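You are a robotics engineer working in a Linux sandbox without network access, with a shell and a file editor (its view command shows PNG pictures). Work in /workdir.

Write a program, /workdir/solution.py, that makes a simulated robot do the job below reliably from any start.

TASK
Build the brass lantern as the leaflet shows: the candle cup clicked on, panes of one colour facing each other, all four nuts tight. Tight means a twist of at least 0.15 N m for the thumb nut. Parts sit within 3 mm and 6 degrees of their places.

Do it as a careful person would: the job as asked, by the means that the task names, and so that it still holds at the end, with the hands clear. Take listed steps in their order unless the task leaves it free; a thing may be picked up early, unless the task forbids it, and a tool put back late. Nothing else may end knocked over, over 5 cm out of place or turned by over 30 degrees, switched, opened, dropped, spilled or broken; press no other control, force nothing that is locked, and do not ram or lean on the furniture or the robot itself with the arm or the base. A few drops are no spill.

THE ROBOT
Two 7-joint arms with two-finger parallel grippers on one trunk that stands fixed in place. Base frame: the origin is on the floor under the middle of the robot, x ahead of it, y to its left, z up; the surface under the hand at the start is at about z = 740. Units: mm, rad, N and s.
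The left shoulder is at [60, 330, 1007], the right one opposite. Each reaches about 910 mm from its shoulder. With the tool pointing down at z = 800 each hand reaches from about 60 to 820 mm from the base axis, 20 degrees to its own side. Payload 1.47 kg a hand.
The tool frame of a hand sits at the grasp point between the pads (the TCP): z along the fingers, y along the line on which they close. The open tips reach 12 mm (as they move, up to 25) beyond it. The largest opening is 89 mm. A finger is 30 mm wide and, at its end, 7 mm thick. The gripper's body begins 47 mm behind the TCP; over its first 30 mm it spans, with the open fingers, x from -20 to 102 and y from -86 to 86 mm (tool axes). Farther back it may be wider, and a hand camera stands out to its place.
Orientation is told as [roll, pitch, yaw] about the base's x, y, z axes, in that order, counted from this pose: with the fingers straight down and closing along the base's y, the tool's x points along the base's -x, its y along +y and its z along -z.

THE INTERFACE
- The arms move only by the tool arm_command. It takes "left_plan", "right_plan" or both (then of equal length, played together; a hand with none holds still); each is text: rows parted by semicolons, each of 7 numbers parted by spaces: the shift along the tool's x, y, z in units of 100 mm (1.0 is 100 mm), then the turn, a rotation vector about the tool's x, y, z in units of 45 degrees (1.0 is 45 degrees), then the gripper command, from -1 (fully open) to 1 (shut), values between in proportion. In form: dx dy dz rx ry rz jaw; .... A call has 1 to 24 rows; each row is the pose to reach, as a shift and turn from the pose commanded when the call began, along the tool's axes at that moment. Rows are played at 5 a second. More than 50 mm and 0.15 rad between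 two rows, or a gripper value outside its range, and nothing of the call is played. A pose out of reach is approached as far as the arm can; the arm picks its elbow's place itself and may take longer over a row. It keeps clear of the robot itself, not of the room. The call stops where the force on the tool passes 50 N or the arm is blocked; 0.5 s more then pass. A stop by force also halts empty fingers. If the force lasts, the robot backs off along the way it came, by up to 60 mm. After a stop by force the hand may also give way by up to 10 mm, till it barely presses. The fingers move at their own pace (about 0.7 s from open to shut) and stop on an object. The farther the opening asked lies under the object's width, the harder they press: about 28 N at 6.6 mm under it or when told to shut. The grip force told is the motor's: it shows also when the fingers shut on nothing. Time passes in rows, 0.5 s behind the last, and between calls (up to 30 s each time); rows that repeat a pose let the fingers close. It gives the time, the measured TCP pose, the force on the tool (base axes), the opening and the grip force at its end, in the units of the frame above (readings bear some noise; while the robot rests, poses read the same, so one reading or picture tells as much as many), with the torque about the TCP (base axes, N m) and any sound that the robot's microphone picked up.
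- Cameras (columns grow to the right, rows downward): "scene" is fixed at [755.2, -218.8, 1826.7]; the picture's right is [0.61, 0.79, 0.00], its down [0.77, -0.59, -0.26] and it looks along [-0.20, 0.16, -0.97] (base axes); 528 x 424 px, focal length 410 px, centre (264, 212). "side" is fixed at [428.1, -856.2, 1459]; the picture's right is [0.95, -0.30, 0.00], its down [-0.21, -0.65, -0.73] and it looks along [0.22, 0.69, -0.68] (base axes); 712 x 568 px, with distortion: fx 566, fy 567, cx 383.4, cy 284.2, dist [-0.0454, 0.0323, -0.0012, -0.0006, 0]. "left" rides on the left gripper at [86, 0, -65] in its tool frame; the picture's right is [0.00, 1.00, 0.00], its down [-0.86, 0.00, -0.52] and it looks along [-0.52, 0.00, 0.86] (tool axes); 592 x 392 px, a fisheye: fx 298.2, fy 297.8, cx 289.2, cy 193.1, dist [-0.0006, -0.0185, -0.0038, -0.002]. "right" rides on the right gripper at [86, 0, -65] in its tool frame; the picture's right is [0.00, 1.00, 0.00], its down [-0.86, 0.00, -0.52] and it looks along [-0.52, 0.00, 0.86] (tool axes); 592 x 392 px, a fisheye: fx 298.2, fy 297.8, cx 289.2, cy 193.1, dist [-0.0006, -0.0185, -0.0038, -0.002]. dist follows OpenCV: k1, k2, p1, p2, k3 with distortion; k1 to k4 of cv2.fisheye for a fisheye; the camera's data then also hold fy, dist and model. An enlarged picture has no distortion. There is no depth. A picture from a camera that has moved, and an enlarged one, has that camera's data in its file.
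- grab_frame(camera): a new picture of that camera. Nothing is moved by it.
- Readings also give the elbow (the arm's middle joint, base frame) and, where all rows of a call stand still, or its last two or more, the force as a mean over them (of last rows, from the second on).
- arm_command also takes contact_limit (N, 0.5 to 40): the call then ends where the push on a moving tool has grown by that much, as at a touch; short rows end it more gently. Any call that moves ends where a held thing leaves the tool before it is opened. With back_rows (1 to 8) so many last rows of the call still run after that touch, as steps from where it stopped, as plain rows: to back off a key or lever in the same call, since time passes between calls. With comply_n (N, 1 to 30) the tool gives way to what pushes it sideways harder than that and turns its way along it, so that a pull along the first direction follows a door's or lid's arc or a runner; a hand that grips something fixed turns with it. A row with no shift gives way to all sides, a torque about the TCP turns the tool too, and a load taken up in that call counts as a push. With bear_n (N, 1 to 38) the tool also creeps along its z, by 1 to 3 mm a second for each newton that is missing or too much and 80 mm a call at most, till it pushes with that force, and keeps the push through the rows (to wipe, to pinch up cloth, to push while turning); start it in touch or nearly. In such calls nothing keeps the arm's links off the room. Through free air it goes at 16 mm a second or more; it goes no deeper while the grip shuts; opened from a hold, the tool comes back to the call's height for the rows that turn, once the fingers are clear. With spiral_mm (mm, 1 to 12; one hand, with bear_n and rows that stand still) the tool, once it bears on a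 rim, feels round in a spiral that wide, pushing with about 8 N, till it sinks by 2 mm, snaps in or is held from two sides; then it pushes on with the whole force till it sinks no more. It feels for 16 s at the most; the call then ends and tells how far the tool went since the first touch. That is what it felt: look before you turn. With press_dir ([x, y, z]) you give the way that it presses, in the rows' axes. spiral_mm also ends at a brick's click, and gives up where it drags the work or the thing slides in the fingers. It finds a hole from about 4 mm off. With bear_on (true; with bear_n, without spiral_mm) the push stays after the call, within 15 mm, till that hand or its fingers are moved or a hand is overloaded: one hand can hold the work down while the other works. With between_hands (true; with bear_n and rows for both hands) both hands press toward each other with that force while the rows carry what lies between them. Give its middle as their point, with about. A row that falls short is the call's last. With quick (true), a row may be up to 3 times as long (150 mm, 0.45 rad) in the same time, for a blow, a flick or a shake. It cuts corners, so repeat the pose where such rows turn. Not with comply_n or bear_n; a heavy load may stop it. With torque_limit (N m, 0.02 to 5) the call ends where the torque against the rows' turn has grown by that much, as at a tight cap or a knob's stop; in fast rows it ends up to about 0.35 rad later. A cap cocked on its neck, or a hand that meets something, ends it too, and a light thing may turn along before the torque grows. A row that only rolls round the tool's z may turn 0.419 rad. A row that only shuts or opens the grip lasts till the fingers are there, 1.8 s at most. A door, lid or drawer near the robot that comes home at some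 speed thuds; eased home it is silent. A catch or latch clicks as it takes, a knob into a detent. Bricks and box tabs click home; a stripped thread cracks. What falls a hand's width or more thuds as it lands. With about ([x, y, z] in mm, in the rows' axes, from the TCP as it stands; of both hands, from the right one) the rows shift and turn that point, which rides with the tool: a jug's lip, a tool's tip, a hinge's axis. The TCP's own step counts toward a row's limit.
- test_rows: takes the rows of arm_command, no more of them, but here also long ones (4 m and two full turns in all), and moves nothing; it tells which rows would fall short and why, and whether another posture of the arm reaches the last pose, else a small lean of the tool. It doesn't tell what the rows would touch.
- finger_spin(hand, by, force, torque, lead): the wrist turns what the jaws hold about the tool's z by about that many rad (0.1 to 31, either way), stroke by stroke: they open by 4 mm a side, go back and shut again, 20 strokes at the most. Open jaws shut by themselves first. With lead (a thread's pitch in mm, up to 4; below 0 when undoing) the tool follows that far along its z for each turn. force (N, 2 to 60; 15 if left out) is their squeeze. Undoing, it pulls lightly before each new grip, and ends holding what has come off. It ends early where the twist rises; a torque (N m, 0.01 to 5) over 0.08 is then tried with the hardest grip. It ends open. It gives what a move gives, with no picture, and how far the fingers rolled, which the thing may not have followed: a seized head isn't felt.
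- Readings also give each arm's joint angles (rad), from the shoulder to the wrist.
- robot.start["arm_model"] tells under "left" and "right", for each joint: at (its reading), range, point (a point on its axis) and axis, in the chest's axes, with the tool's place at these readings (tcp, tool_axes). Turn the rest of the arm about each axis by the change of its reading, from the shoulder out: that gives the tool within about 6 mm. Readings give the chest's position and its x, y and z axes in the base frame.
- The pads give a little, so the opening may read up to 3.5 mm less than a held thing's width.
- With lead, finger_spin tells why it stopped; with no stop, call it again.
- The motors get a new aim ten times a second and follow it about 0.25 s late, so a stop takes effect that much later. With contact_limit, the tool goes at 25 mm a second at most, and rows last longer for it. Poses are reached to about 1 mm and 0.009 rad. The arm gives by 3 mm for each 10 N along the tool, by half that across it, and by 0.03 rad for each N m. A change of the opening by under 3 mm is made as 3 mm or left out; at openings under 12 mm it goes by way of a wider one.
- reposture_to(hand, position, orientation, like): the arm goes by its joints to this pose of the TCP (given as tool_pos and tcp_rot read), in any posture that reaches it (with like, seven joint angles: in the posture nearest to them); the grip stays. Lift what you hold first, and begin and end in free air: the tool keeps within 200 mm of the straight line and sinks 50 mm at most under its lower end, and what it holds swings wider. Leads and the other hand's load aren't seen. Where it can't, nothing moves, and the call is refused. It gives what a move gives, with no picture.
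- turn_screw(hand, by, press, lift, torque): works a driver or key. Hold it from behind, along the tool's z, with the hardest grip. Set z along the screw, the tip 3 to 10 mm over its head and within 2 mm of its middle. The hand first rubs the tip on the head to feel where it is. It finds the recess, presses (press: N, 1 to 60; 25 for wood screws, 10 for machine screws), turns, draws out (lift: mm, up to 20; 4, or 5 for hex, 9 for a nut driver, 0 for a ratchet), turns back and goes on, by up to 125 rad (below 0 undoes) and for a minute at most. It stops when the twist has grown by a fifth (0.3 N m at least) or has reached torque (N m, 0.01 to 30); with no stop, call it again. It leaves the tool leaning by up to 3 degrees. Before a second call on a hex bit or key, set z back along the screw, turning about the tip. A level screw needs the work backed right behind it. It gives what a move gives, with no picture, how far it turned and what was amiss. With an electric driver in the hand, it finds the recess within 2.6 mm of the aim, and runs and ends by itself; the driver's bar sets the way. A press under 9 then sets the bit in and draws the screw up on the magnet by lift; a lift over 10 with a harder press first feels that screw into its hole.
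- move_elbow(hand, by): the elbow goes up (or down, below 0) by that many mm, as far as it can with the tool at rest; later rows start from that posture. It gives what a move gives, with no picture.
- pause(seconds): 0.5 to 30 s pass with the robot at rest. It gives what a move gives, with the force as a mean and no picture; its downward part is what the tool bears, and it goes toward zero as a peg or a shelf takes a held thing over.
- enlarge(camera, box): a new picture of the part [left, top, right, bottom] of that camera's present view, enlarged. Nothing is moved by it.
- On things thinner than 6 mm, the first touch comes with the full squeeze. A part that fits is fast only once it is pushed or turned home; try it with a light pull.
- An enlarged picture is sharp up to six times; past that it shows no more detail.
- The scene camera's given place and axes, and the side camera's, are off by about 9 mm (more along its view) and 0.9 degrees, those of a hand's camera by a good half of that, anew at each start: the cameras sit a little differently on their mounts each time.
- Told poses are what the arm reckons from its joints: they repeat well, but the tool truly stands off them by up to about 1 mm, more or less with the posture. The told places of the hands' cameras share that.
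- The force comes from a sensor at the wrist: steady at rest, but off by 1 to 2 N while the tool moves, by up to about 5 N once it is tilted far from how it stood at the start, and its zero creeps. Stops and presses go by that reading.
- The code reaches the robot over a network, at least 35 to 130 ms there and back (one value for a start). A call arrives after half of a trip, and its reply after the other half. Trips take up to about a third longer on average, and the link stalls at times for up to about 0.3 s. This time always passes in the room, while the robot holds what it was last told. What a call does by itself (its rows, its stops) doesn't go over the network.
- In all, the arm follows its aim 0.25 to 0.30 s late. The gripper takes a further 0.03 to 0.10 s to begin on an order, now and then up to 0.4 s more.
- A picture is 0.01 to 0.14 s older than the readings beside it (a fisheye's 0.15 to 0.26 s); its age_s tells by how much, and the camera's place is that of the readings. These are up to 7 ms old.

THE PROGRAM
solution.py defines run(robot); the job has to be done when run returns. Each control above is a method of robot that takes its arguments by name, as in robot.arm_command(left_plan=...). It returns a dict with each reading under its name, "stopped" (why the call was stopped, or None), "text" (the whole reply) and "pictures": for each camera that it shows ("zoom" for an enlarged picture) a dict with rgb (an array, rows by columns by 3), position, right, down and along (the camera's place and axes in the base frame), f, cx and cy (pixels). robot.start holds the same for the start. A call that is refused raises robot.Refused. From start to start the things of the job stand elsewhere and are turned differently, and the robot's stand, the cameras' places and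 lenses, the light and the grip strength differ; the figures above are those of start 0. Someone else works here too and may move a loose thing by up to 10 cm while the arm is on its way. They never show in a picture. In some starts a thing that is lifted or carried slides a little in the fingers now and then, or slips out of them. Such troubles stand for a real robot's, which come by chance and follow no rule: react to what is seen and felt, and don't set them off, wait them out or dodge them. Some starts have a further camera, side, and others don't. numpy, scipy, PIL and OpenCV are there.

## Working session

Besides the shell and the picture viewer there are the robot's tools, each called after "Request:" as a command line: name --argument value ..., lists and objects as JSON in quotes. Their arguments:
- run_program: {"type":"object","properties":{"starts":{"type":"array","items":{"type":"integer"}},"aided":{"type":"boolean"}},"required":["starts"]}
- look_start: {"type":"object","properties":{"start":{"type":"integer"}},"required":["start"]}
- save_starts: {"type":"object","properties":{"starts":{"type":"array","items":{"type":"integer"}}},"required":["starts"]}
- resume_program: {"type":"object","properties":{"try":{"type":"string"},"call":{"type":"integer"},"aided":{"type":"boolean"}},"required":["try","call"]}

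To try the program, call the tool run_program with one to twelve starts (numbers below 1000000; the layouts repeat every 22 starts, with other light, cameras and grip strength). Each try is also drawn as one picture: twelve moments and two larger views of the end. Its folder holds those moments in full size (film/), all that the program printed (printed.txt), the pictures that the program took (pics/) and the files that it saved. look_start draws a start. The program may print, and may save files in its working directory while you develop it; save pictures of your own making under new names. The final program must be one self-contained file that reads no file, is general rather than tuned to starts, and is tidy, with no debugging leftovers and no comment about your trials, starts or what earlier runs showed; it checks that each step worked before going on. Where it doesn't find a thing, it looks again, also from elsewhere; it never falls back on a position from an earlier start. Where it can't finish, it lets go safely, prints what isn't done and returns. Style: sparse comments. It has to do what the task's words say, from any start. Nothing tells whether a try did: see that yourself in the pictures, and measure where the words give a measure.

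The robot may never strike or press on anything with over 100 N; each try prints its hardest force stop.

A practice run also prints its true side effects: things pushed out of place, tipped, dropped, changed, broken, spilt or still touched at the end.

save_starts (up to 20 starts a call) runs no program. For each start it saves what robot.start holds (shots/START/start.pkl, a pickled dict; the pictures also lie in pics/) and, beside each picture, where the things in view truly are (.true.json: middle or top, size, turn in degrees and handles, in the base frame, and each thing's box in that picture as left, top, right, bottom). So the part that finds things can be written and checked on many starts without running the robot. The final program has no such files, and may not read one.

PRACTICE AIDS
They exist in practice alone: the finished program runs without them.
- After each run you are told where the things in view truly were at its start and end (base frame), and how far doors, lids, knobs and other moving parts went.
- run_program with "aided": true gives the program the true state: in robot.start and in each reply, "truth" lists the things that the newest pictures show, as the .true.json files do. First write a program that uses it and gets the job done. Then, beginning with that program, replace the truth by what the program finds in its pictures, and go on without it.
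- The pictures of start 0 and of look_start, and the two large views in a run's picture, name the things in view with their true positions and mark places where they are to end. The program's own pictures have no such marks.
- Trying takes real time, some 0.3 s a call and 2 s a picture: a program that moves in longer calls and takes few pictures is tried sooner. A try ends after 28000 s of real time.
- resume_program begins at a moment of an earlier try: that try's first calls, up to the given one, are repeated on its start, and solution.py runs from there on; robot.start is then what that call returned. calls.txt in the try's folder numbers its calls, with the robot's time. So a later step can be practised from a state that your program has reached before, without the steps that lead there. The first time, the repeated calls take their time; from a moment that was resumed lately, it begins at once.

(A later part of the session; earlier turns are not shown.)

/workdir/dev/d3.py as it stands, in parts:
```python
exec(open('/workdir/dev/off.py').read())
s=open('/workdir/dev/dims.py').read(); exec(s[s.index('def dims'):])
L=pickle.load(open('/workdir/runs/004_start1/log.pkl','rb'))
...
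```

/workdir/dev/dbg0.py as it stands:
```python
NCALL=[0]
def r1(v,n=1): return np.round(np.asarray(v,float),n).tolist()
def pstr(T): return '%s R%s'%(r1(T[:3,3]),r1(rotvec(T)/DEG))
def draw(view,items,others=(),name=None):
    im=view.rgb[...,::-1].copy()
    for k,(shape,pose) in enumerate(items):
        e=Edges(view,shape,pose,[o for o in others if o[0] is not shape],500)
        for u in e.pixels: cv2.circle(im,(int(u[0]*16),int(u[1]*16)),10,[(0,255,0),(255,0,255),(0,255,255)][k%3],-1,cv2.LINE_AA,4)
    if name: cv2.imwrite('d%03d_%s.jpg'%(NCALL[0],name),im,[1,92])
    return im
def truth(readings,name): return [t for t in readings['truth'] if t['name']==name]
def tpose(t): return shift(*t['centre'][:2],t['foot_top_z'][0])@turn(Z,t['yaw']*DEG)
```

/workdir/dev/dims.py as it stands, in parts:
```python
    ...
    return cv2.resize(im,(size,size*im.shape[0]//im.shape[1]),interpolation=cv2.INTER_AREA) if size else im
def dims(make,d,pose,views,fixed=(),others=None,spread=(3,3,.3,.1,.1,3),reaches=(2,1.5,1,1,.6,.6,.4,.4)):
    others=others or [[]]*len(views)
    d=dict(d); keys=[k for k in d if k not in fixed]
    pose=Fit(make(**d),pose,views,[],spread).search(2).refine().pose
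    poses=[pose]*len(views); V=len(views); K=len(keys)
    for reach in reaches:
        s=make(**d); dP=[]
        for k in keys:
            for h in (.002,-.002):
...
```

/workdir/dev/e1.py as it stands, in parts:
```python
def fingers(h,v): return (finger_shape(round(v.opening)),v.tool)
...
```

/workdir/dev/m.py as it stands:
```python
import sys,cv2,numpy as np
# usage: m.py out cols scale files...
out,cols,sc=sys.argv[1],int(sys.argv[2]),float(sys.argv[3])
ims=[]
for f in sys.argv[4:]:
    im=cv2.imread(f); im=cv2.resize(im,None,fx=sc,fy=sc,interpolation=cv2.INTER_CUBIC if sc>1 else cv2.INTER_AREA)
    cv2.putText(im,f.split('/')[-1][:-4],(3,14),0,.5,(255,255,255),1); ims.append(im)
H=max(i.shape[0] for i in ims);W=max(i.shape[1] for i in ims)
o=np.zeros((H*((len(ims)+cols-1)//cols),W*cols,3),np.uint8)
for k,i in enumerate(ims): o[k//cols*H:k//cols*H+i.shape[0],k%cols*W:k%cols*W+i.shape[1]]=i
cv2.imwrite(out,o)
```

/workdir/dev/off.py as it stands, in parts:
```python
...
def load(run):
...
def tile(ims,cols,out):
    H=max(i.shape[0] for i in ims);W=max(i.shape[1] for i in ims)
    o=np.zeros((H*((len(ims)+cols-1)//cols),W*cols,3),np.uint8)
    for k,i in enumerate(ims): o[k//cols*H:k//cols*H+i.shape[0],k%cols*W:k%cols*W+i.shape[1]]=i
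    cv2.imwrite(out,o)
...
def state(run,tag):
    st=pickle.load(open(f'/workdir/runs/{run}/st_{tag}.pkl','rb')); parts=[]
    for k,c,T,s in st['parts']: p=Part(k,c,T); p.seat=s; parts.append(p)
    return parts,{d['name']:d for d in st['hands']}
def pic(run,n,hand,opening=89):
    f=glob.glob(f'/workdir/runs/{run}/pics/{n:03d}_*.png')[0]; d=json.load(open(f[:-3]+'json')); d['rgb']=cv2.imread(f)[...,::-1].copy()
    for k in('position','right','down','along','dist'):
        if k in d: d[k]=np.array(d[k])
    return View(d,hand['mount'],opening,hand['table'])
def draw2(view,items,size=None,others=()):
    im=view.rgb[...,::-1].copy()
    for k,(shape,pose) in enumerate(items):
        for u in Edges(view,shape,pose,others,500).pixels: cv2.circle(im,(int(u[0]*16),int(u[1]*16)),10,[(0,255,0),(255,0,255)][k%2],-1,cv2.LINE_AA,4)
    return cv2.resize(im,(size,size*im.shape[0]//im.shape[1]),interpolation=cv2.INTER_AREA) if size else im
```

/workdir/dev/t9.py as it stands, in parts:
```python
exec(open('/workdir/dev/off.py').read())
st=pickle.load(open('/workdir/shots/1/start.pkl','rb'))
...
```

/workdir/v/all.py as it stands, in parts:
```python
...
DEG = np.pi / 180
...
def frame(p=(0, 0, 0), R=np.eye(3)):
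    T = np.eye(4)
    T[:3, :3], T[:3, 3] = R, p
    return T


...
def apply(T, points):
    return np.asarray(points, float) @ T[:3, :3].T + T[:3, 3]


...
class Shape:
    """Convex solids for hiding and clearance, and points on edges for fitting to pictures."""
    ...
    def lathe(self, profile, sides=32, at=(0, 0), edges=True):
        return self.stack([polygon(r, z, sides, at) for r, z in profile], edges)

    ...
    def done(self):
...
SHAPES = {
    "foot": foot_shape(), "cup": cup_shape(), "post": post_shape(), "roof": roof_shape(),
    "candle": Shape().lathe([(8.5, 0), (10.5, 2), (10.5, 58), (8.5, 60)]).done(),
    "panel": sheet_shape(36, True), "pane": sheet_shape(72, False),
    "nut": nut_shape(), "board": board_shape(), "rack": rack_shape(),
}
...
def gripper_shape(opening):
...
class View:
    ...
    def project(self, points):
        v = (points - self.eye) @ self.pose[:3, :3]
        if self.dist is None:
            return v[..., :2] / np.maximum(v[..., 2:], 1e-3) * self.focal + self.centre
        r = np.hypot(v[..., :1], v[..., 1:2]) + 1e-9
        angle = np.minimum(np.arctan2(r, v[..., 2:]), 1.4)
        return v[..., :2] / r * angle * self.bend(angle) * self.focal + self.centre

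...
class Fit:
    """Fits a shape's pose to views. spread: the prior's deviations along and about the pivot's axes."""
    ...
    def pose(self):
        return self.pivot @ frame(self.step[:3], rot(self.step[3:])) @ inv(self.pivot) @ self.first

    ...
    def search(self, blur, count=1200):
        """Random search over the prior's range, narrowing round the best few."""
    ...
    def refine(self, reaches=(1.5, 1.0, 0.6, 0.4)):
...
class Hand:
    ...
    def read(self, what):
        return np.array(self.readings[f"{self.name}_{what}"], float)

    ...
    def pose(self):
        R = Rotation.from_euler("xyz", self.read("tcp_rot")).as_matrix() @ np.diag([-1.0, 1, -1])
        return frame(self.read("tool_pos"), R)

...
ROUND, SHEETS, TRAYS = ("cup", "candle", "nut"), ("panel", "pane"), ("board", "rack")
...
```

View /workdir/start0/pics/000_scene.png

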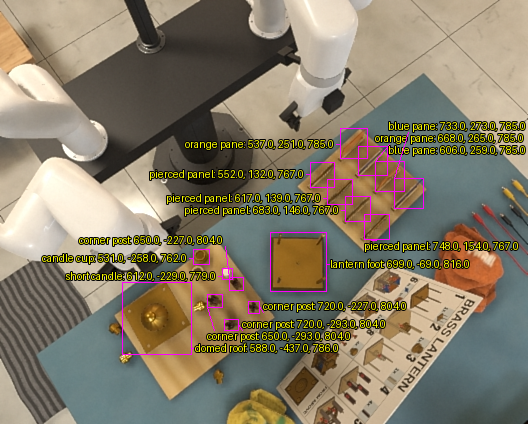

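```bash
cd /workdir; ls v | head -80; grep -v '^  #' runs/008_start0/log.txt | cut -c1-230 | head -90; ls runs/008_start0 | head -100 | tr '\n' ' '
```

```text
006_start0.png
006_start12.png
006_start14.png
006_start17.png
006_start2.png
006_start6.png
a.png
all.py
b.png
log.txt
board wood [644.6, -360.1, 750.9] 0.95 tilt 0
rack wood [643.6, 203.2, 751.4] 0.67 tilt 0
foot brass [698.4, -68.6, 815.5] 0.74 tilt 0
roof brass [587.6, -436.6, 786.9] 0.86 tilt 0
post dark [719.4, -293.9, 804.9] 0.81 tilt 0
post dark [649.4, -227.1, 804.3] 0.76 tilt 0
post dark [719.6, -227.5, 804.6] 0.73 tilt 0
post dark [650.0, -293.0, 804.8] 0.71 tilt 1
candle white [611.6, -229.1, 779.3] 1.00 tilt 0
pane blue [605.9, 259.7, 785.6] 0.76 tilt 3
pane blue [733.4, 273.3, 784.0] 0.76 tilt 2
pane orange [536.6, 251.2, 785.2] 0.76 tilt 6
pane orange [667.6, 266.2, 784.8] 0.61 tilt 2
cup brass [530.3, -258.3, 763.2] 0.86 tilt 3
panel brass [619.7, 140.5, 767.1] 0.74 tilt 4
panel brass [684.5, 146.6, 767.5] 0.72 tilt 4
panel brass [552.5, 132.7, 766.6] 0.65 tilt 2
panel brass [748.4, 154.8, 767.4] 0.65 tilt 2
nut brass [622.5, -550.0, 752.7] 0.72 tilt 90
nut brass [548.0, -534.4, 753.9] 0.69 tilt 41
nut brass [797.0, -393.2, 753.4] 0.66 tilt 90
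nut brass [634.7, -331.5, 762.3] 0.60 tilt 90
  lantern [697.7, -69.8, 740.3] R[0.0, -0.0, 51.5] score 0.63 step [-0.8, -1.2, 0.8] [0.15, 0.13, -0.14] truth d[-0.6, 0.4, -0.5] yaw 142.0 tilt 0 z[740.0, 892.0]
  feel -> -0.2851972961498125 2.8s
  lantern [567.6, -36.7, 740.4] R[0.1, -0.1, 49.3] score 0.58 step [0.1, -0.0, -0.1] [-0.03, 0.04, -0.07] truth d[-0.5, -0.9, 0.5] yaw 139.0 tilt 0 z[740.0, 892.0]
=== saved foot call 35 time 100.8 real 159
  plan right cup [530.3, -258.3, 763.2] ('cost 0.20', '[0.0, 0.0, 36.9] R[178.5, 23.5, 0.0]', 41, 'pick', [262.76, 0.53, 0.12], [0.05, 0.01, -1.0], 'place', [137.42, 0.83, 0.08], [0.0, 0.0, -1.0]) 2.1s
  sight cup [530.3, -258.2, 749.9] R[0.0, 0.0, -0.0] scores [0.75] truth d[-0.7, -0.2, 1.4] yaw -16.0 tilt 0 z[749.0, 776.0]
  feel -> -0.25194559621977175 2.9s
  pick -> ('right', '[0.0, -0.0, 36.9] R[178.5, 23.5, 0.0]') 20.3s
  lantern [567.8, -36.9, 740.6] R[-0.0, -0.1, 49.3] score 0.65 step [0.2, 0.2, 0.1] [-0.01, -0.07, 0.01] truth d[-0.5, -1.1, 0.4] yaw 139.0 tilt 0 z[740.0, 892.0]
  lantern [568.3, -36.2, 740.5] R[-0.1, 0.0, 49.4] score 0.64 step [0.6, 0.7, -0.1] [-0.05, -0.01, 0.11] truth d[-0.3, -0.8, 0.6] yaw 139.0 tilt 0 z[740.0, 892.0]
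  load score 0.61 step [-0.92, 0.03, 0.04] [0.05, 0.31, 0.0] doubt [0.08, 0.06, 0.08] [0.21, 0.25, 0.0]
     alone 0.60 bottom diff [-0.21, -0.02, 0.22] ry -0.07
     alone 0.64 bottom diff [-0.05, -0.01, -0.11] ry -0.15
  lantern [567.5, -36.8, 740.5] R[0.0, -0.1, 49.3] score 0.69 step [-0.2, -0.1, -0.0] [0.05, -0.04, 0.0] truth d[-0.3, -0.8, 0.6] yaw 139.0 tilt 0 z[740.0, 892.0]
  load score 0.60 step [-0.18, -0.02, 0.23] [-0.05, -0.08, 0.0] doubt [0.2, 0.06, 0.19] [0.23, 0.29, 0.0]
  feel -> 6.525832092413132 4.6s
  lower -> 1.5258320924131317 6.8s
=== saved 0 call 53 time 135.7 real 221
  plan right candle [611.6, -229.1, 779.3] ('cost 0.05', '[-1.1, 0.3, 61.0] R[177.6, -23.4, 7.8]', 35, 'pick', [182.53, 0.67, -0.51], [0.09, -0.03, -1.0], 'place', [156.42, 0.76, 0.08], [0.07, 0.05, -1.0]) 0.7s
  sight candle [611.5, -229.2, 749.3] R[-0.1, -0.4, -0.0] scores [0.6] truth d[-0.7, -0.2, 0.3] yaw 161.0 tilt 0 z[749.0, 809.0]
  feel -> -0.10992818843328851 2.7s
  pick -> ('right', '[-4.2, 0.0, 60.9] R[-177.6, 23.4, -7.8]') 15.4s
  lantern [567.8, -37.0, 740.4] R[0.0, -0.0, 49.3] score 0.61 step [0.3, -0.1, -0.1] [0.02, -0.04, -0.03] truth d[-0.6, -0.9, 0.5] yaw 139.0 tilt 0 z[740.0, 892.0]
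  lantern [568.3, -36.3, 740.5] R[-0.0, 0.0, 49.4] score 0.59 step [0.6, 0.8, 0.1] [-0.04, -0.01, 0.13] truth d[-0.3, -1.1, 0.4] yaw 139.0 tilt 0 z[740.0, 892.0]
  load score 0.57 step [-1.23, 0.15, -0.43] [0.56, 0.05, 0.0] doubt [0.13, 0.05, 0.12] [0.17, 0.19, 0.0]
     alone 0.54 bottom diff [0.18, 0.13, 0.01] ry 0.20
     alone 0.72 bottom diff [-0.64, 0.3, 0.89] ry -0.93
  lantern [567.3, -37.0, 740.4] R[-0.0, -0.0, 49.3] score 0.64 step [-0.4, 0.1, -0.0] [-0.0, -0.01, 0.06] truth d[-0.3, -1.1, 0.4] yaw 139.0 tilt 0 z[740.0, 892.0]
  load score 0.41 step [-0.01, 0.09, -3.04] [-0.01, 2.74, 0.0] doubt [0.49, 0.08, 0.45] [0.18, 0.34, 0.0]
  feel -> 22.619428460216586 2.8s
  lower -> 17.619428460216586 5.2s
Traceback (most recent call last):
  File "solution.py", line 1463, in run
    b.fit_on(*step); save(b,i)
    ~~~~~~~~^^^^^^^
  File "solution.py", line 1332, in fit_on
    self.finish(hand, part, seat, short)
    ~~~~~~~~~~~^^^^^^^^^^^^^^^^^^^^^^^^^
  File "solution.py", line 1338, in finish
    raise Mishap("short")
<run_path>.Mishap: short

calls.txt d028_lantern.jpg d035_lantern.jpg d037_cup.jpg d043_lantern.jpg d045_lantern.jpg d045_load0.jpg d045_load1.jpg d048_lantern.jpg d048_load0.jpg d055_candle.jpg d061_lantern.jpg d062_lantern.jpg d062_load0.jpg d062_load1.jpg d065_lantern.jpg d065_load0.jpg film film.png log.txt pics printed.txt solution.py st_0.pkl st_foot.pkl 
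```

```bash
cd /workdir; tail -32 runs/008_start0/log.txt | cut -c1-330; for s in 1 3 6; do echo ---- $s; grep -n 'saved\|!!' runs/008_start$s/log.txt; tail -12 runs/008_start$s/log.txt | cut -c1-300; done
```

```text
  sight candle [611.5, -229.2, 749.3] R[-0.1, -0.4, -0.0] scores [0.6] truth d[-0.7, -0.2, 0.3] yaw 161.0 tilt 0 z[749.0, 809.0]
  #56 141s/230 r arm_c n2  -> [606.3, -228.0, 849.9] F[0.4, -0.2, -0.1] T[0.02, 0.07, 0.0] op35.2/0.1 q[0.6, 0.9, 0.1] 
  #57 144s/233 r arm_c n8 {'contact_limit': 4} -> [610.3, -229.6, 810.3] F[0.3, 0.0, -0.1] T[0.0, 0.04, 0.01] op35.2/0.1 q[0.6, 0.8, 0.0] 
  feel -> -0.10992818843328851 2.7s
  #58 145s/234 r arm_c n1  -> [610.3, -229.4, 810.5] F[0.4, 0.3, 0.1] T[0.0, 0.06, 0.0] op21.1/27.7 q[0.6, 0.8, 0.0] 
  #59 147s/236 r arm_c n3  -> [609.9, -229.6, 845.5] F[0.3, -0.2, -0.2] T[0.05, 0.05, 0.01] op21.1/27.9 q[0.6, 0.9, 0.1] 
  pick -> ('right', '[-4.2, 0.0, 60.9] R[-177.6, 23.4, -7.8]') 15.4s
  #60 151s/244 r arm_c n16  -> [565.7, -37.8, 967.2] F[0.3, -0.3, -0.8] T[0.04, 0.03, 0.02] op20.9/27.8 q[0.4, 1.1, -0.3] 
  lantern [567.8, -37.0, 740.4] R[0.0, -0.0, 49.3] score 0.61 step [0.3, -0.1, -0.1] [0.02, -0.04, -0.03] truth d[-0.6, -0.9, 0.5] yaw 139.0 tilt 0 z[740.0, 892.0]
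  lantern [568.3, -36.3, 740.5] R[-0.0, 0.0, 49.4] score 0.59 step [0.6, 0.8, 0.1] [-0.04, -0.01, 0.13] truth d[-0.3, -1.1, 0.4] yaw 139.0 tilt 0 z[740.0, 892.0]
  load score 0.57 step [-1.23, 0.15, -0.43] [0.56, 0.05, 0.0] doubt [0.13, 0.05, 0.12] [0.17, 0.19, 0.0]
     alone 0.54 bottom diff [0.18, 0.13, 0.01] ry 0.20
     alone 0.72 bottom diff [-0.64, 0.3, 0.89] ry -0.93
  #63 152s/252 r arm_c n1  -> [567.2, -37.4, 967.1] F[0.2, -0.2, -0.5] T[0.02, 0.01, 0.01] op20.9/27.6 q[0.4, 1.1, -0.3] 
  #64 157s/261 r arm_c n5 {'contact_limit': 4} -> [566.7, -37.2, 865.6] F[0.3, -0.4, -0.2] T[0.06, 0.03, 0.01] op20.9/28.6 q[0.5, 0.9, -0.4] 
  lantern [567.3, -37.0, 740.4] R[-0.0, -0.0, 49.3] score 0.64 step [-0.4, 0.1, -0.0] [-0.0, -0.01, 0.06] truth d[-0.3, -1.1, 0.4] yaw 139.0 tilt 0 z[740.0, 892.0]
  load score 0.41 step [-0.01, 0.09, -3.04] [-0.01, 2.74, 0.0] doubt [0.49, 0.08, 0.45] [0.18, 0.34, 0.0]
  #66 158s/265 r arm_c n2  -> [567.3, -36.8, 856.1] F[0.4, -0.2, -0.5] T[0.02, 0.05, 0.02] op20.9/27.6 q[0.5, 1.0, -0.4] 
  #67 160s/267 r arm_c n10 {'contact_limit': 5} -> [567.4, -36.4, 851.7] F[0.5, -0.2, 0.0] T[0.07, 0.04, 0.01] op20.9/27.8 q[0.5, 1.0, -0.4] ['stopped in row 4']
  feel -> 22.619428460216586 2.8s
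  lower -> 17.619428460216586 5.2s
Traceback (most recent call last):
  File "solution.py", line 1463, in run
    b.fit_on(*step); save(b,i)
    ~~~~~~~~^^^^^^^
  File "solution.py", line 1332, in fit_on
    self.finish(hand, part, seat, short)
    ~~~~~~~~~~~^^^^^^^^^^^^^^^^^^^^^^^^^
  File "solution.py", line 1338, in finish
    raise Mishap("short")
<run_path>.Mishap: short

---- 1
48:=== saved foot call 35 time 99.5 real 145
76:=== saved 0 call 53 time 132.8 real 204
102:=== saved 1 call 69 time 158.4 real 255
  lower -> 89.62523303877771 9.1s
Traceback (most recent call last):
  File "solution.py", line 1463, in run
    b.fit_on(*step); save(b,i)
    ~~~~~~~~^^^^^^^
  File "solution.py", line 1332, in fit_on
    self.finish(hand, part, seat, short)
    ~~~~~~~~~~~^^^^^^^^^^^^^^^^^^^^^^^^^
  File "solution.py", line 1338, in finish
    raise Mishap("short")
<run_path>.Mishap: short

---- 3
48:=== saved foot call 35 time 102.6 real 159
76:=== saved 0 call 53 time 138.8 real 229
102:=== saved 1 call 69 time 165.1 real 278
124:=== saved 2 call 82 time 190.8 real 327
  lower -> 126.4367445489685 5.6s
Traceback (most recent call last):
  File "solution.py", line 1463, in run
    b.fit_on(*step); save(b,i)
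    ~~~~~~~~^^^^^^^
  File "solution.py", line 1332, in fit_on
    self.finish(hand, part, seat, short)
    ~~~~~~~~~~~^^^^^^^^^^^^^^^^^^^^^^^^^
  File "solution.py", line 1338, in finish
    raise Mishap("short")
<run_path>.Mishap: short

---- 6
48:=== saved foot call 35 time 101.1 real 155
76:=== saved 0 call 53 time 135.2 real 214
102:=== saved 1 call 69 time 161.7 real 267
124:=== saved 2 call 82 time 186.9 real 322
146:=== saved 3 call 95 time 210.8 real 371
  lower -> 43.74247623591306 16.6s
Traceback (most recent call last):
  File "solution.py", line 1463, in run
    b.fit_on(*step); save(b,i)
    ~~~~~~~~^^^^^^^
  File "solution.py", line 1332, in fit_on
    self.finish(hand, part, seat, short)
    ~~~~~~~~~~~^^^^^^^^^^^^^^^^^^^^^^^^^
  File "solution.py", line 1338, in finish
    raise Mishap("short")
<run_path>.Mishap: short
```

```bash
cd /workdir; ls runs/002_start1 runs/003_start1 runs/003_start1/pics runs/002_start1/pics pics | head -70 | tr '\n' ' '; python3 dev/m.py v/a.png 3 0.8 runs/008_start0/d055_candle.jpg runs/008_start0/d062_load0.jpg runs/008_start0/d062_load1.jpg runs/008_start0/d065_load0.jpg runs/008_start0/d045_load0.jpg runs/008_start0/d048_load0.jpg
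```

```text
pics:  runs/002_start1: calls.txt film film.png pics printed.txt solution.py  runs/002_start1/pics: 000_left.json 000_left.png 000_right.json 000_right.png 000_scene.json 000_scene.png 000_side.json 000_side.png 001_zoom.json 001_zoom.png 002_zoom.json 002_zoom.png 003_zoom.json 003_zoom.png 004_zoom.json 004_zoom.png 005_zoom.json 005_zoom.png 006_zoom.json 006_zoom.png 007_zoom.json 007_zoom.png 008_zoom.json 008_zoom.png  runs/003_start1: calls.txt film film.png pics printed.txt solution.py  runs/003_start1/pics: 000_left.json 000_left.png 000_right.json 000_right.png 000_scene.json 000_scene.png 000_side.json 000_side.png 007_right.json 007_right.png 008_zoom.json 008_zoom.png 009_zoom.json 009_zoom.png 010_zoom.json 010_zoom.png 013_zoom.json 013_zoom.png 014_zoom.json 014_zoom.png 017_right.json 017_right.png 018_zoom.json 018_zoom.png 019_zoom.json 
```

View /workdir/v/a.png

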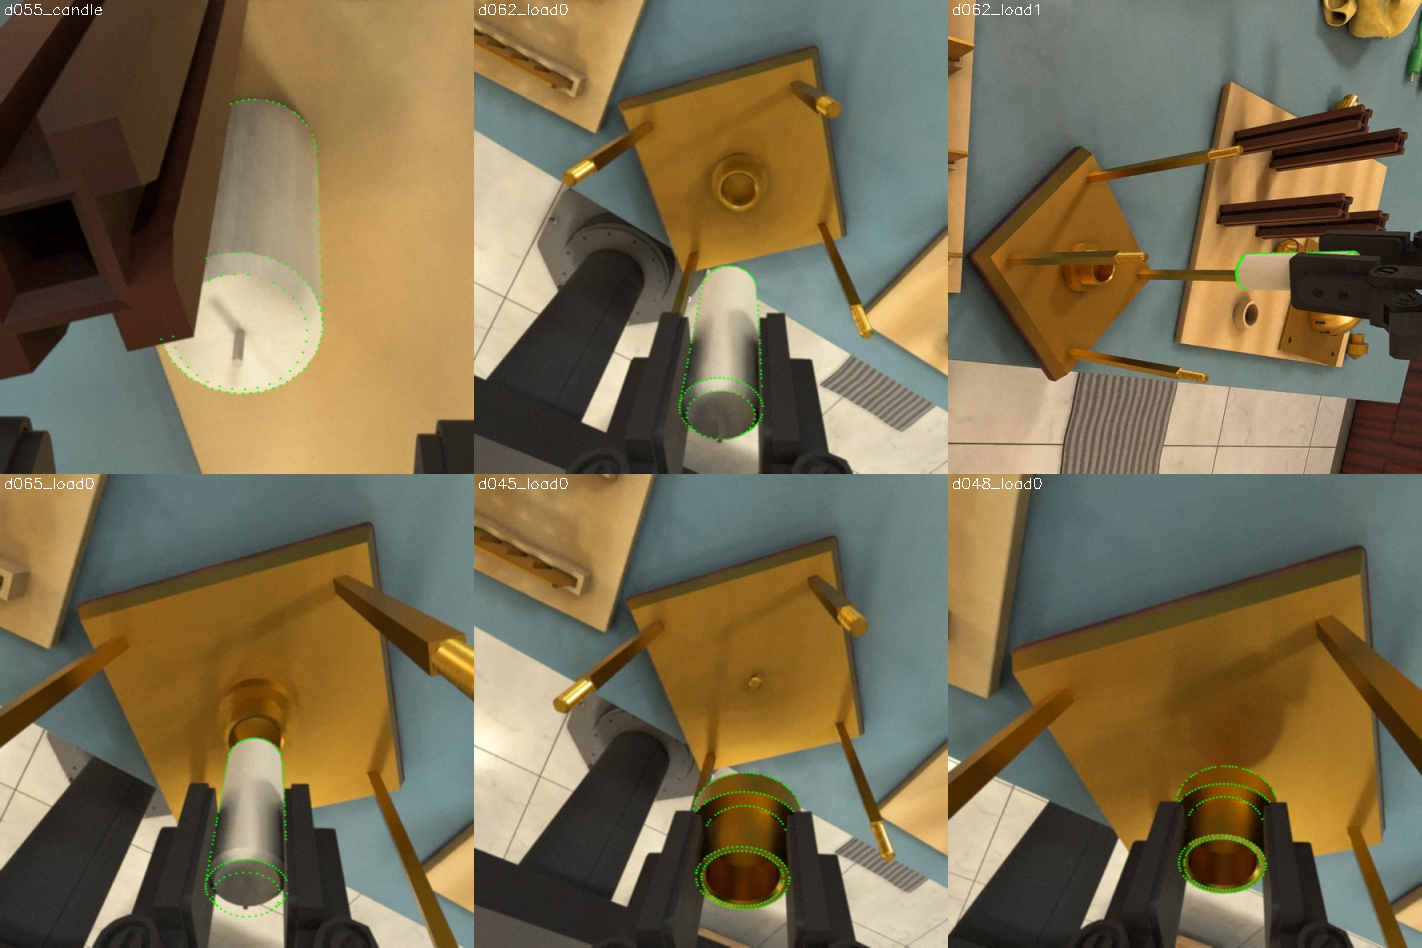

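```bash
cd /workdir; cat > dev/d4.py <<'E'
exec(open('/workdir/dev/off.py').read())
s=open('/workdir/dev/dims.py').read(); exec(s[s.index('def dims'):])
def candle(r0,z0,r,z1,r1):
    return Shape().lathe([(r0,0),(r,z0),(r,z1),(r1,60)]).done()
ims=[]
for run,(a,b) in (('008_start0',(79,80)),('008_start1',(79,80)),('008_start3',(80,81)),('008_start6',(79,80))):
    parts,H=state(run,'0')
    va,vb=pic(run,a,H['right'],21),pic(run,b,H['left'])
    vb.fingers.append((gripper_shape(21),va.tool))
    T=frame(va.tool[:3,3]+va.tool[:3,2]*61)
    T=frame(va.tool[:3,3]-Z*61+va.tool[:3,2]*[4,4,0])
    T=Fit(SHAPES['candle'],T,[va,vb],[],(4,4,3,2,2,0)).search(3).refine().pose
    s,P=dims(candle,dict(r0=8.5,z0=2,r=10.5,z1=58,r1=8.5),T,[va,vb],spread=(2,2,2,1,1,0),reaches=(1.5,1,1,.6,.6,.4,.4))
    for v,p in zip((va,vb),P):
        im=draw2(v,[(s,p)]); c=v.project(apply(p,s.middle)).astype(int); c=np.clip(c,120,592-120)
        ims.append(cv2.resize(im[c[1]-120:c[1]+120,c[0]-120:c[0]+120],None,fx=1.5,fy=1.5))
tile(ims,4,'a.png')
E
python3 dev/d4.py
```

```text
candle {'r0': '7.42(0.35)', 'z0': '2.26(0.23)', 'r': '10.49(0.05)', 'z1': '57.87(0.08)', 'r1': '8.51(0.07)'}
   [([565.9, -37.4, 906.6], -0.0), ([566.2, -37.8, 904.8], -0.0)]
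candle {'r0': '8.12(0.36)', 'z0': '1.53(0.22)', 'r': '10.49(0.05)', 'z1': '57.90(0.13)', 'r1': '7.96(0.11)'}
   [([569.9, 0.5, 909.3], -0.0), ([569.0, -0.1, 908.8], 0.0)]
candle {'r0': '8.12(0.39)', 'z0': '1.48(0.23)', 'r': '10.43(0.05)', 'z1': '57.44(0.11)', 'r1': '8.71(0.07)'}
   [([568.3, 16.0, 905.3], 0.0), ([569.7, 16.6, 905.3], -0.0)]
candle {'r0': '8.56(0.39)', 'z0': '1.29(0.27)', 'r': '10.41(0.06)', 'z1': '57.74(0.11)', 'r1': '8.57(0.08)'}
   [([574.4, 57.8, 905.8], 0.0), ([574.3, 58.2, 905.9], 0.0)]
```

View /workdir/v/a.png

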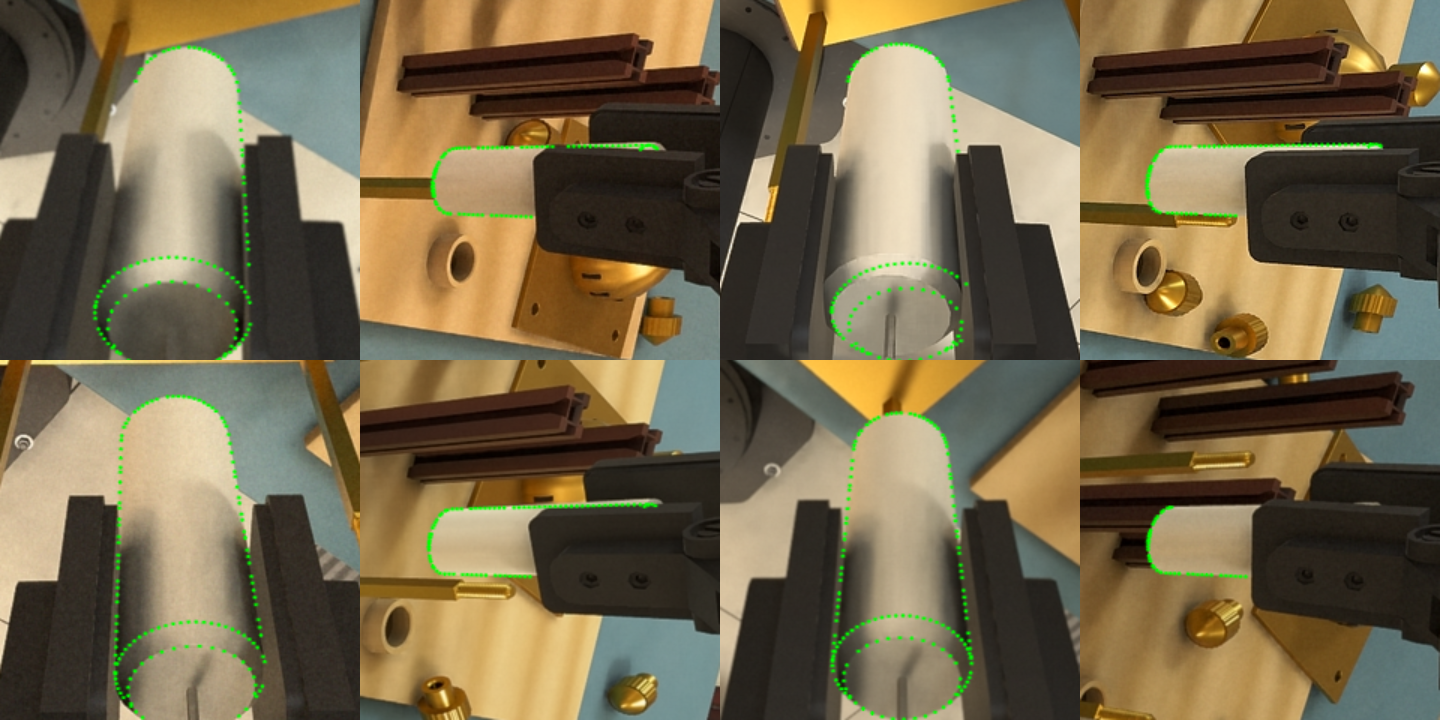

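```bash
cd /workdir; cat > dev/t10.py <<'E'
exec(open('/workdir/dev/off.py').read())
for run in ('008_start0','008_start1','008_start3','008_start6'):
    parts,H=state(run,'foot')
    B=inv(parts[0].pose); R=inv(parts[1].pose)
    print(run,pstr(parts[0].pose),sorted(r1(apply(B,p.middle)[:2],0) for p in parts if p.kind=='post'))
    print('   ',[(p.kind,r1(apply(B,p.middle),0)) for p in parts if p.kind in('cup','candle','roof','nut')])
    print('   ',[(p.colour[0],r1(apply(R,p.middle)[:2],0),round(np.arccos(p.pose[2,2])/DEG)) for p in parts if p.kind in SHEETS])
E
python3 dev/t10.py; cat dev/dbg0.py | head -5; cat runs/008_start6/printed.txt | tail -30 | cut -c1-250
```

```text
008_start0 [644.6, -360.1, 739.9] R[-0.1, -0.1, 0.1] [[5.0, 133.0], [6.0, 67.0], [75.0, 66.0], [75.0, 132.0]]
    [('roof', [-57.0, -76.0, 47.0]), ('candle', [-33.0, 131.0, 40.0]), ('cup', [-114.0, 102.0, 24.0]), ('nut', [-22.0, -190.0, 13.0]), ('nut', [-97.0, -174.0, 14.0]), ('nut', [152.0, -33.0, 13.0]), ('nut', [-10.0, 29.0, 22.0])]
    [('b', [-31.0, 60.0], 3), ('b', [97.0, 60.0], 2), ('o', [-101.0, 60.0], 6), ('o', [31.0, 60.0], 2), ('b', [-31.0, -60.0], 4), ('b', [34.0, -61.0], 4), ('b', [-98.0, -60.0], 2), ('b', [99.0, -60.0], 2)]
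008_start1 [645.8, -309.7, 740.3] R[-0.1, -0.2, 0.0] [[5.0, 66.0], [5.0, 133.0], [75.0, 66.0], [75.0, 133.0]]
    [('roof', [37.0, -48.0, 47.0]), ('candle', [-40.0, 147.0, 40.0]), ('cup', [-101.0, 155.0, 24.0]), ('nut', [30.0, -186.0, 12.0]), ('nut', [-115.0, -34.0, 23.0]), ('nut', [-99.0, 45.0, 22.0]), ('nut', [-77.0, -203.0, 13.0])]
    [('b', [97.0, 59.0], 3), ('b', [-31.0, 60.0], 3), ('o', [-102.0, 59.0], 4), ('o', [31.0, 59.0], 3), ('b', [-33.0, -62.0], 2), ('b', [99.0, -61.0], 2), ('b', [32.0, -62.0], 1), ('b', [-99.0, -60.0], 2)]
008_start3 [645.8, -260.1, 739.9] R[0.2, -0.2, -0.1] [[5.0, 68.0], [5.0, 133.0], [75.0, 67.0], [75.0, 133.0]]
    [('roof', [22.0, -56.0, 46.0]), ('candle', [-79.0, 110.0, 39.0]), ('cup', [-57.0, 159.0, 23.0]), ('nut', [39.0, -189.0, 12.0]), ('nut', [-92.0, -217.0, 13.0]), ('nut', [165.0, 20.0, 13.0]), ('nut', [-123.0, 11.0, 23.0])]
    [('b', [97.0, 59.0], 3), ('b', [-31.0, 60.0], 2), ('o', [-101.0, 59.0], 4), ('o', [-203.0, 99.0], 92), ('b', [-35.0, -60.0], 6), ('b', [98.0, -60.0], 4), ('b', [-98.0, -60.0], 3), ('b', [35.0, -68.0], 6)]
008_start6 [640.5, -209.6, 739.8] R[-0.1, 0.2, 3.3] [[5.0, 67.0], [5.0, 133.0], [75.0, 67.0], [75.0, 132.0]]
    [('roof', [51.0, -143.0, 47.0]), ('candle', [-36.0, 73.0, 40.0]), ('cup', [-60.0, 146.0, 24.0]), ('nut', [-96.0, -209.0, 12.0]), ('nut', [140.0, -24.0, 14.0]), ('nut', [-92.0, -78.0, 22.0]), ('nut', [-18.0, -13.0, 22.0])]
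    [('b', [97.0, 60.0], 3), ('b', [-31.0, 60.0], 2), ('o', [-102.0, 60.0], 3), ('o', [31.0, 61.0], 3), ('b', [-35.0, -60.0], 6), ('b', [35.0, -61.0], 6), ('b', [100.0, -60.0], 3), ('b', [-99.0, -60.0], 3)]
NCALL=[0]
def r1(v,n=1): return np.round(np.asarray(v,float),n).tolist()
def pstr(T): return '%s R%s'%(r1(T[:3,3]),r1(rotvec(T)/DEG))
def draw(view,items,others=(),name=None):
    im=view.rgb[...,::-1].copy()
Mishap('short')
```

```bash
cd /workdir; head -48 runs/008_start3/log.txt | grep -v '^  #' | cut -c1-150; python3 -c "
import json,glob
for f in glob.glob('shots/3/pics/*scene*.true.json')+glob.glob('shots/3/*scene*.true.json'):
    d=json.load(open(f))
    for t in (d if isinstance(d,list) else d.get('things',d)): print({k:v for k,v in t.items() if k in('name','centre','yaw','tilt')})
"; cat dev/t5.py
```

```text
board wood [645.7, -260.1, 750.9] 0.99 tilt 0
rack wood [642.5, 307.9, 751.5] 0.66 tilt 0
foot brass [727.9, 59.6, 816.4] 0.74 tilt 0
roof brass [667.8, -316.5, 786.0] 0.87 tilt 0
post dark [651.1, -127.1, 804.8] 0.87 tilt 0
post dark [650.8, -192.8, 804.6] 0.85 tilt 0
post dark [720.8, -193.5, 804.6] 0.84 tilt 0
post dark [721.0, -127.7, 804.4] 0.77 tilt 0
candle white [566.9, -149.9, 779.5] 0.96 tilt 0
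pane blue [742.9, 361.1, 785.1] 0.76 tilt 3
pane blue [615.1, 369.6, 783.4] 0.67 tilt 2
pane orange [545.1, 372.9, 785.4] 0.82 tilt 4
pane orange [446.5, 419.3, 743.1] 0.62 tilt 92
cup brass [589.1, -100.9, 762.9] 0.85 tilt 3
panel brass [603.6, 250.0, 766.8] 0.70 tilt 6
panel brass [736.8, 241.8, 767.8] 0.64 tilt 4
panel brass [540.5, 253.9, 767.7] 0.63 tilt 3
panel brass [673.4, 237.5, 768.1] 0.57 tilt 6
nut brass [684.3, -449.6, 751.9] 0.75 tilt 90
nut brass [553.2, -477.4, 751.7] 0.66 tilt 90
nut brass [810.4, -240.4, 753.8] 0.64 tilt 145
nut brass [522.6, -248.8, 762.1] 0.62 tilt 89
  lantern [727.9, 58.7, 741.1] R[0.0, -0.2, 32.2] score 0.70 step [-0.3, -1.0, 0.7] [0.15, -0.08, -0.2] truth d[0.9, -0.4, 0.4] yaw -148.0 tilt 0 z[74
  feel -> -0.17487635363394444 4.1s
  lantern [569.4, 17.6, 740.9] R[0.2, -0.3, 39.9] score 0.64 step [-0.0, -0.0, 0.2] [-0.02, 0.02, -0.0] truth d[0.1, -0.7, 0.8] yaw -140.0 tilt 0 z[74
=== saved foot call 35 time 102.6 real 159
{'name': 'lantern foot', 'centre': [727.0, 60.0, 816.0], 'yaw': -148.0, 'tilt': 0}
{'name': 'short candle', 'centre': [566.0, -150.0, 779.0], 'yaw': -119.0, 'tilt': 0}
{'name': 'corner post', 'centre': [720.0, -193.0, 804.0], 'yaw': -90.0, 'tilt': 0}
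{'name': 'pierced panel', 'centre': [539.0, 254.0, 767.0], 'yaw': -94.0, 'tilt': 0}
{'name': 'orange pane', 'centre': [545.0, 374.0, 785.0], 'yaw': -94.0, 'tilt': 3}
{'name': 'corner post', 'centre': [720.0, -127.0, 804.0], 'yaw': -90.0, 'tilt': 0}
{'name': 'pierced panel', 'centre': [605.0, 250.0, 767.0], 'yaw': -94.0, 'tilt': 0}
{'name': 'blue pane', 'centre': [615.0, 369.0, 785.0], 'yaw': -94.0, 'tilt': 3}
{'name': 'corner post', 'centre': [650.0, -127.0, 804.0], 'yaw': -90.0, 'tilt': 0}
{'name': 'pierced panel', 'centre': [671.0, 246.0, 767.0], 'yaw': -94.0, 'tilt': 0}
{'name': 'orange pane', 'centre': [677.0, 365.0, 785.0], 'yaw': -94.0, 'tilt': 3}
{'name': 'corner post', 'centre': [650.0, -193.0, 804.0], 'yaw': -90.0, 'tilt': 0}
{'name': 'pierced panel', 'centre': [737.0, 241.0, 767.0], 'yaw': -94.0, 'tilt': 0}
{'name': 'blue pane', 'centre': [743.0, 361.0, 785.0], 'yaw': -94.0, 'tilt': 3}
{'name': 'domed roof', 'centre': [667.0, -316.0, 786.0], 'yaw': 167.0, 'tilt': 0}
{'name': 'candle cup', 'centre': [588.0, -101.0, 762.0], 'yaw': -10.0, 'tilt': 0}
exec(open('/workdir/dev/off.py').read())
_c=Survey.confirm
def conf(self,g,k):
    p=_c(self,g,k)
    if VERB: print('     try',g[0].kind,r1(g[0].middle),'->',p and (r1(p.middle),round(float(p.score),2)))
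    return p
Survey.confirm=conf
VERB='-v' in sys.argv
for run in [a for a in sys.argv[1:] if a[0]!='-'] or RUNS:
    V,T=load(run); t0=time.time()
    for h in V:
        c=table_colour(V[h])
        for v in V[h]: v.table=c
    S=Survey(V['right']+V['left'],WORK_AREA); known=[]
    for kind,colour,n in STOCK:
        f=S.find(kind,colour,n,known); known+=f
        out=[]
        for p in f:
            tt=[t for t in T if KIND[t['name']]==kind]
            e=min([norm(p.middle-t['centre']) for t in tt]) if tt else -1
            out.append('%.2f e%.1f t%.0f z%.0f'%(p.score,e,np.arccos(p.pose[2,2])/DEG,p.corners[:,2].min()))
        print(run,kind,colour,'OK' if len(f)==n else 'MISSING',out,'%.1fs'%(time.time()-t0))
    tile([draw(v,[(p.shape,p.pose) for p in known],[(p.shape,p.pose) for p in known]) for v in (V['right'][0],V['right'][2],V['right'][4],V['left'][2])],2,run+'.png')
    ims=[]
    for p in known:
        if p.kind in('nut','cup'):
            vs=sorted((v for v in V['right'] if v.inside(v.project(p.middle),25)),key=lambda v:norm(v.eye-p.middle))[:3]
            for v in vs+vs[:3-len(vs)]:
                u=v.project(p.middle).astype(int); im=cv2.resize(cv2.getRectSubPix(v.rgb[...,::-1].copy(),(48,48),(u[0]-.5,u[1]-.5)),None,fx=3,fy=3,interpolation=cv2.INTER_CUBIC)
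                for q in Edges(v,p.shape,p.pose,(),60).pixels: cv2.circle(im,tuple(((q-u+24.5)*3).astype(int).tolist()),0,(0,255,0),-1)
                cv2.putText(im,'%.2f %d'%(p.score,np.arccos(p.pose[2,2])/DEG),(2,12),0,.4,(255,255,255)); ims.append(im)
    ALL=globals().get('ALL',[])+(ims+ims)[:15]
tile(ALL,15,'a.png')
```

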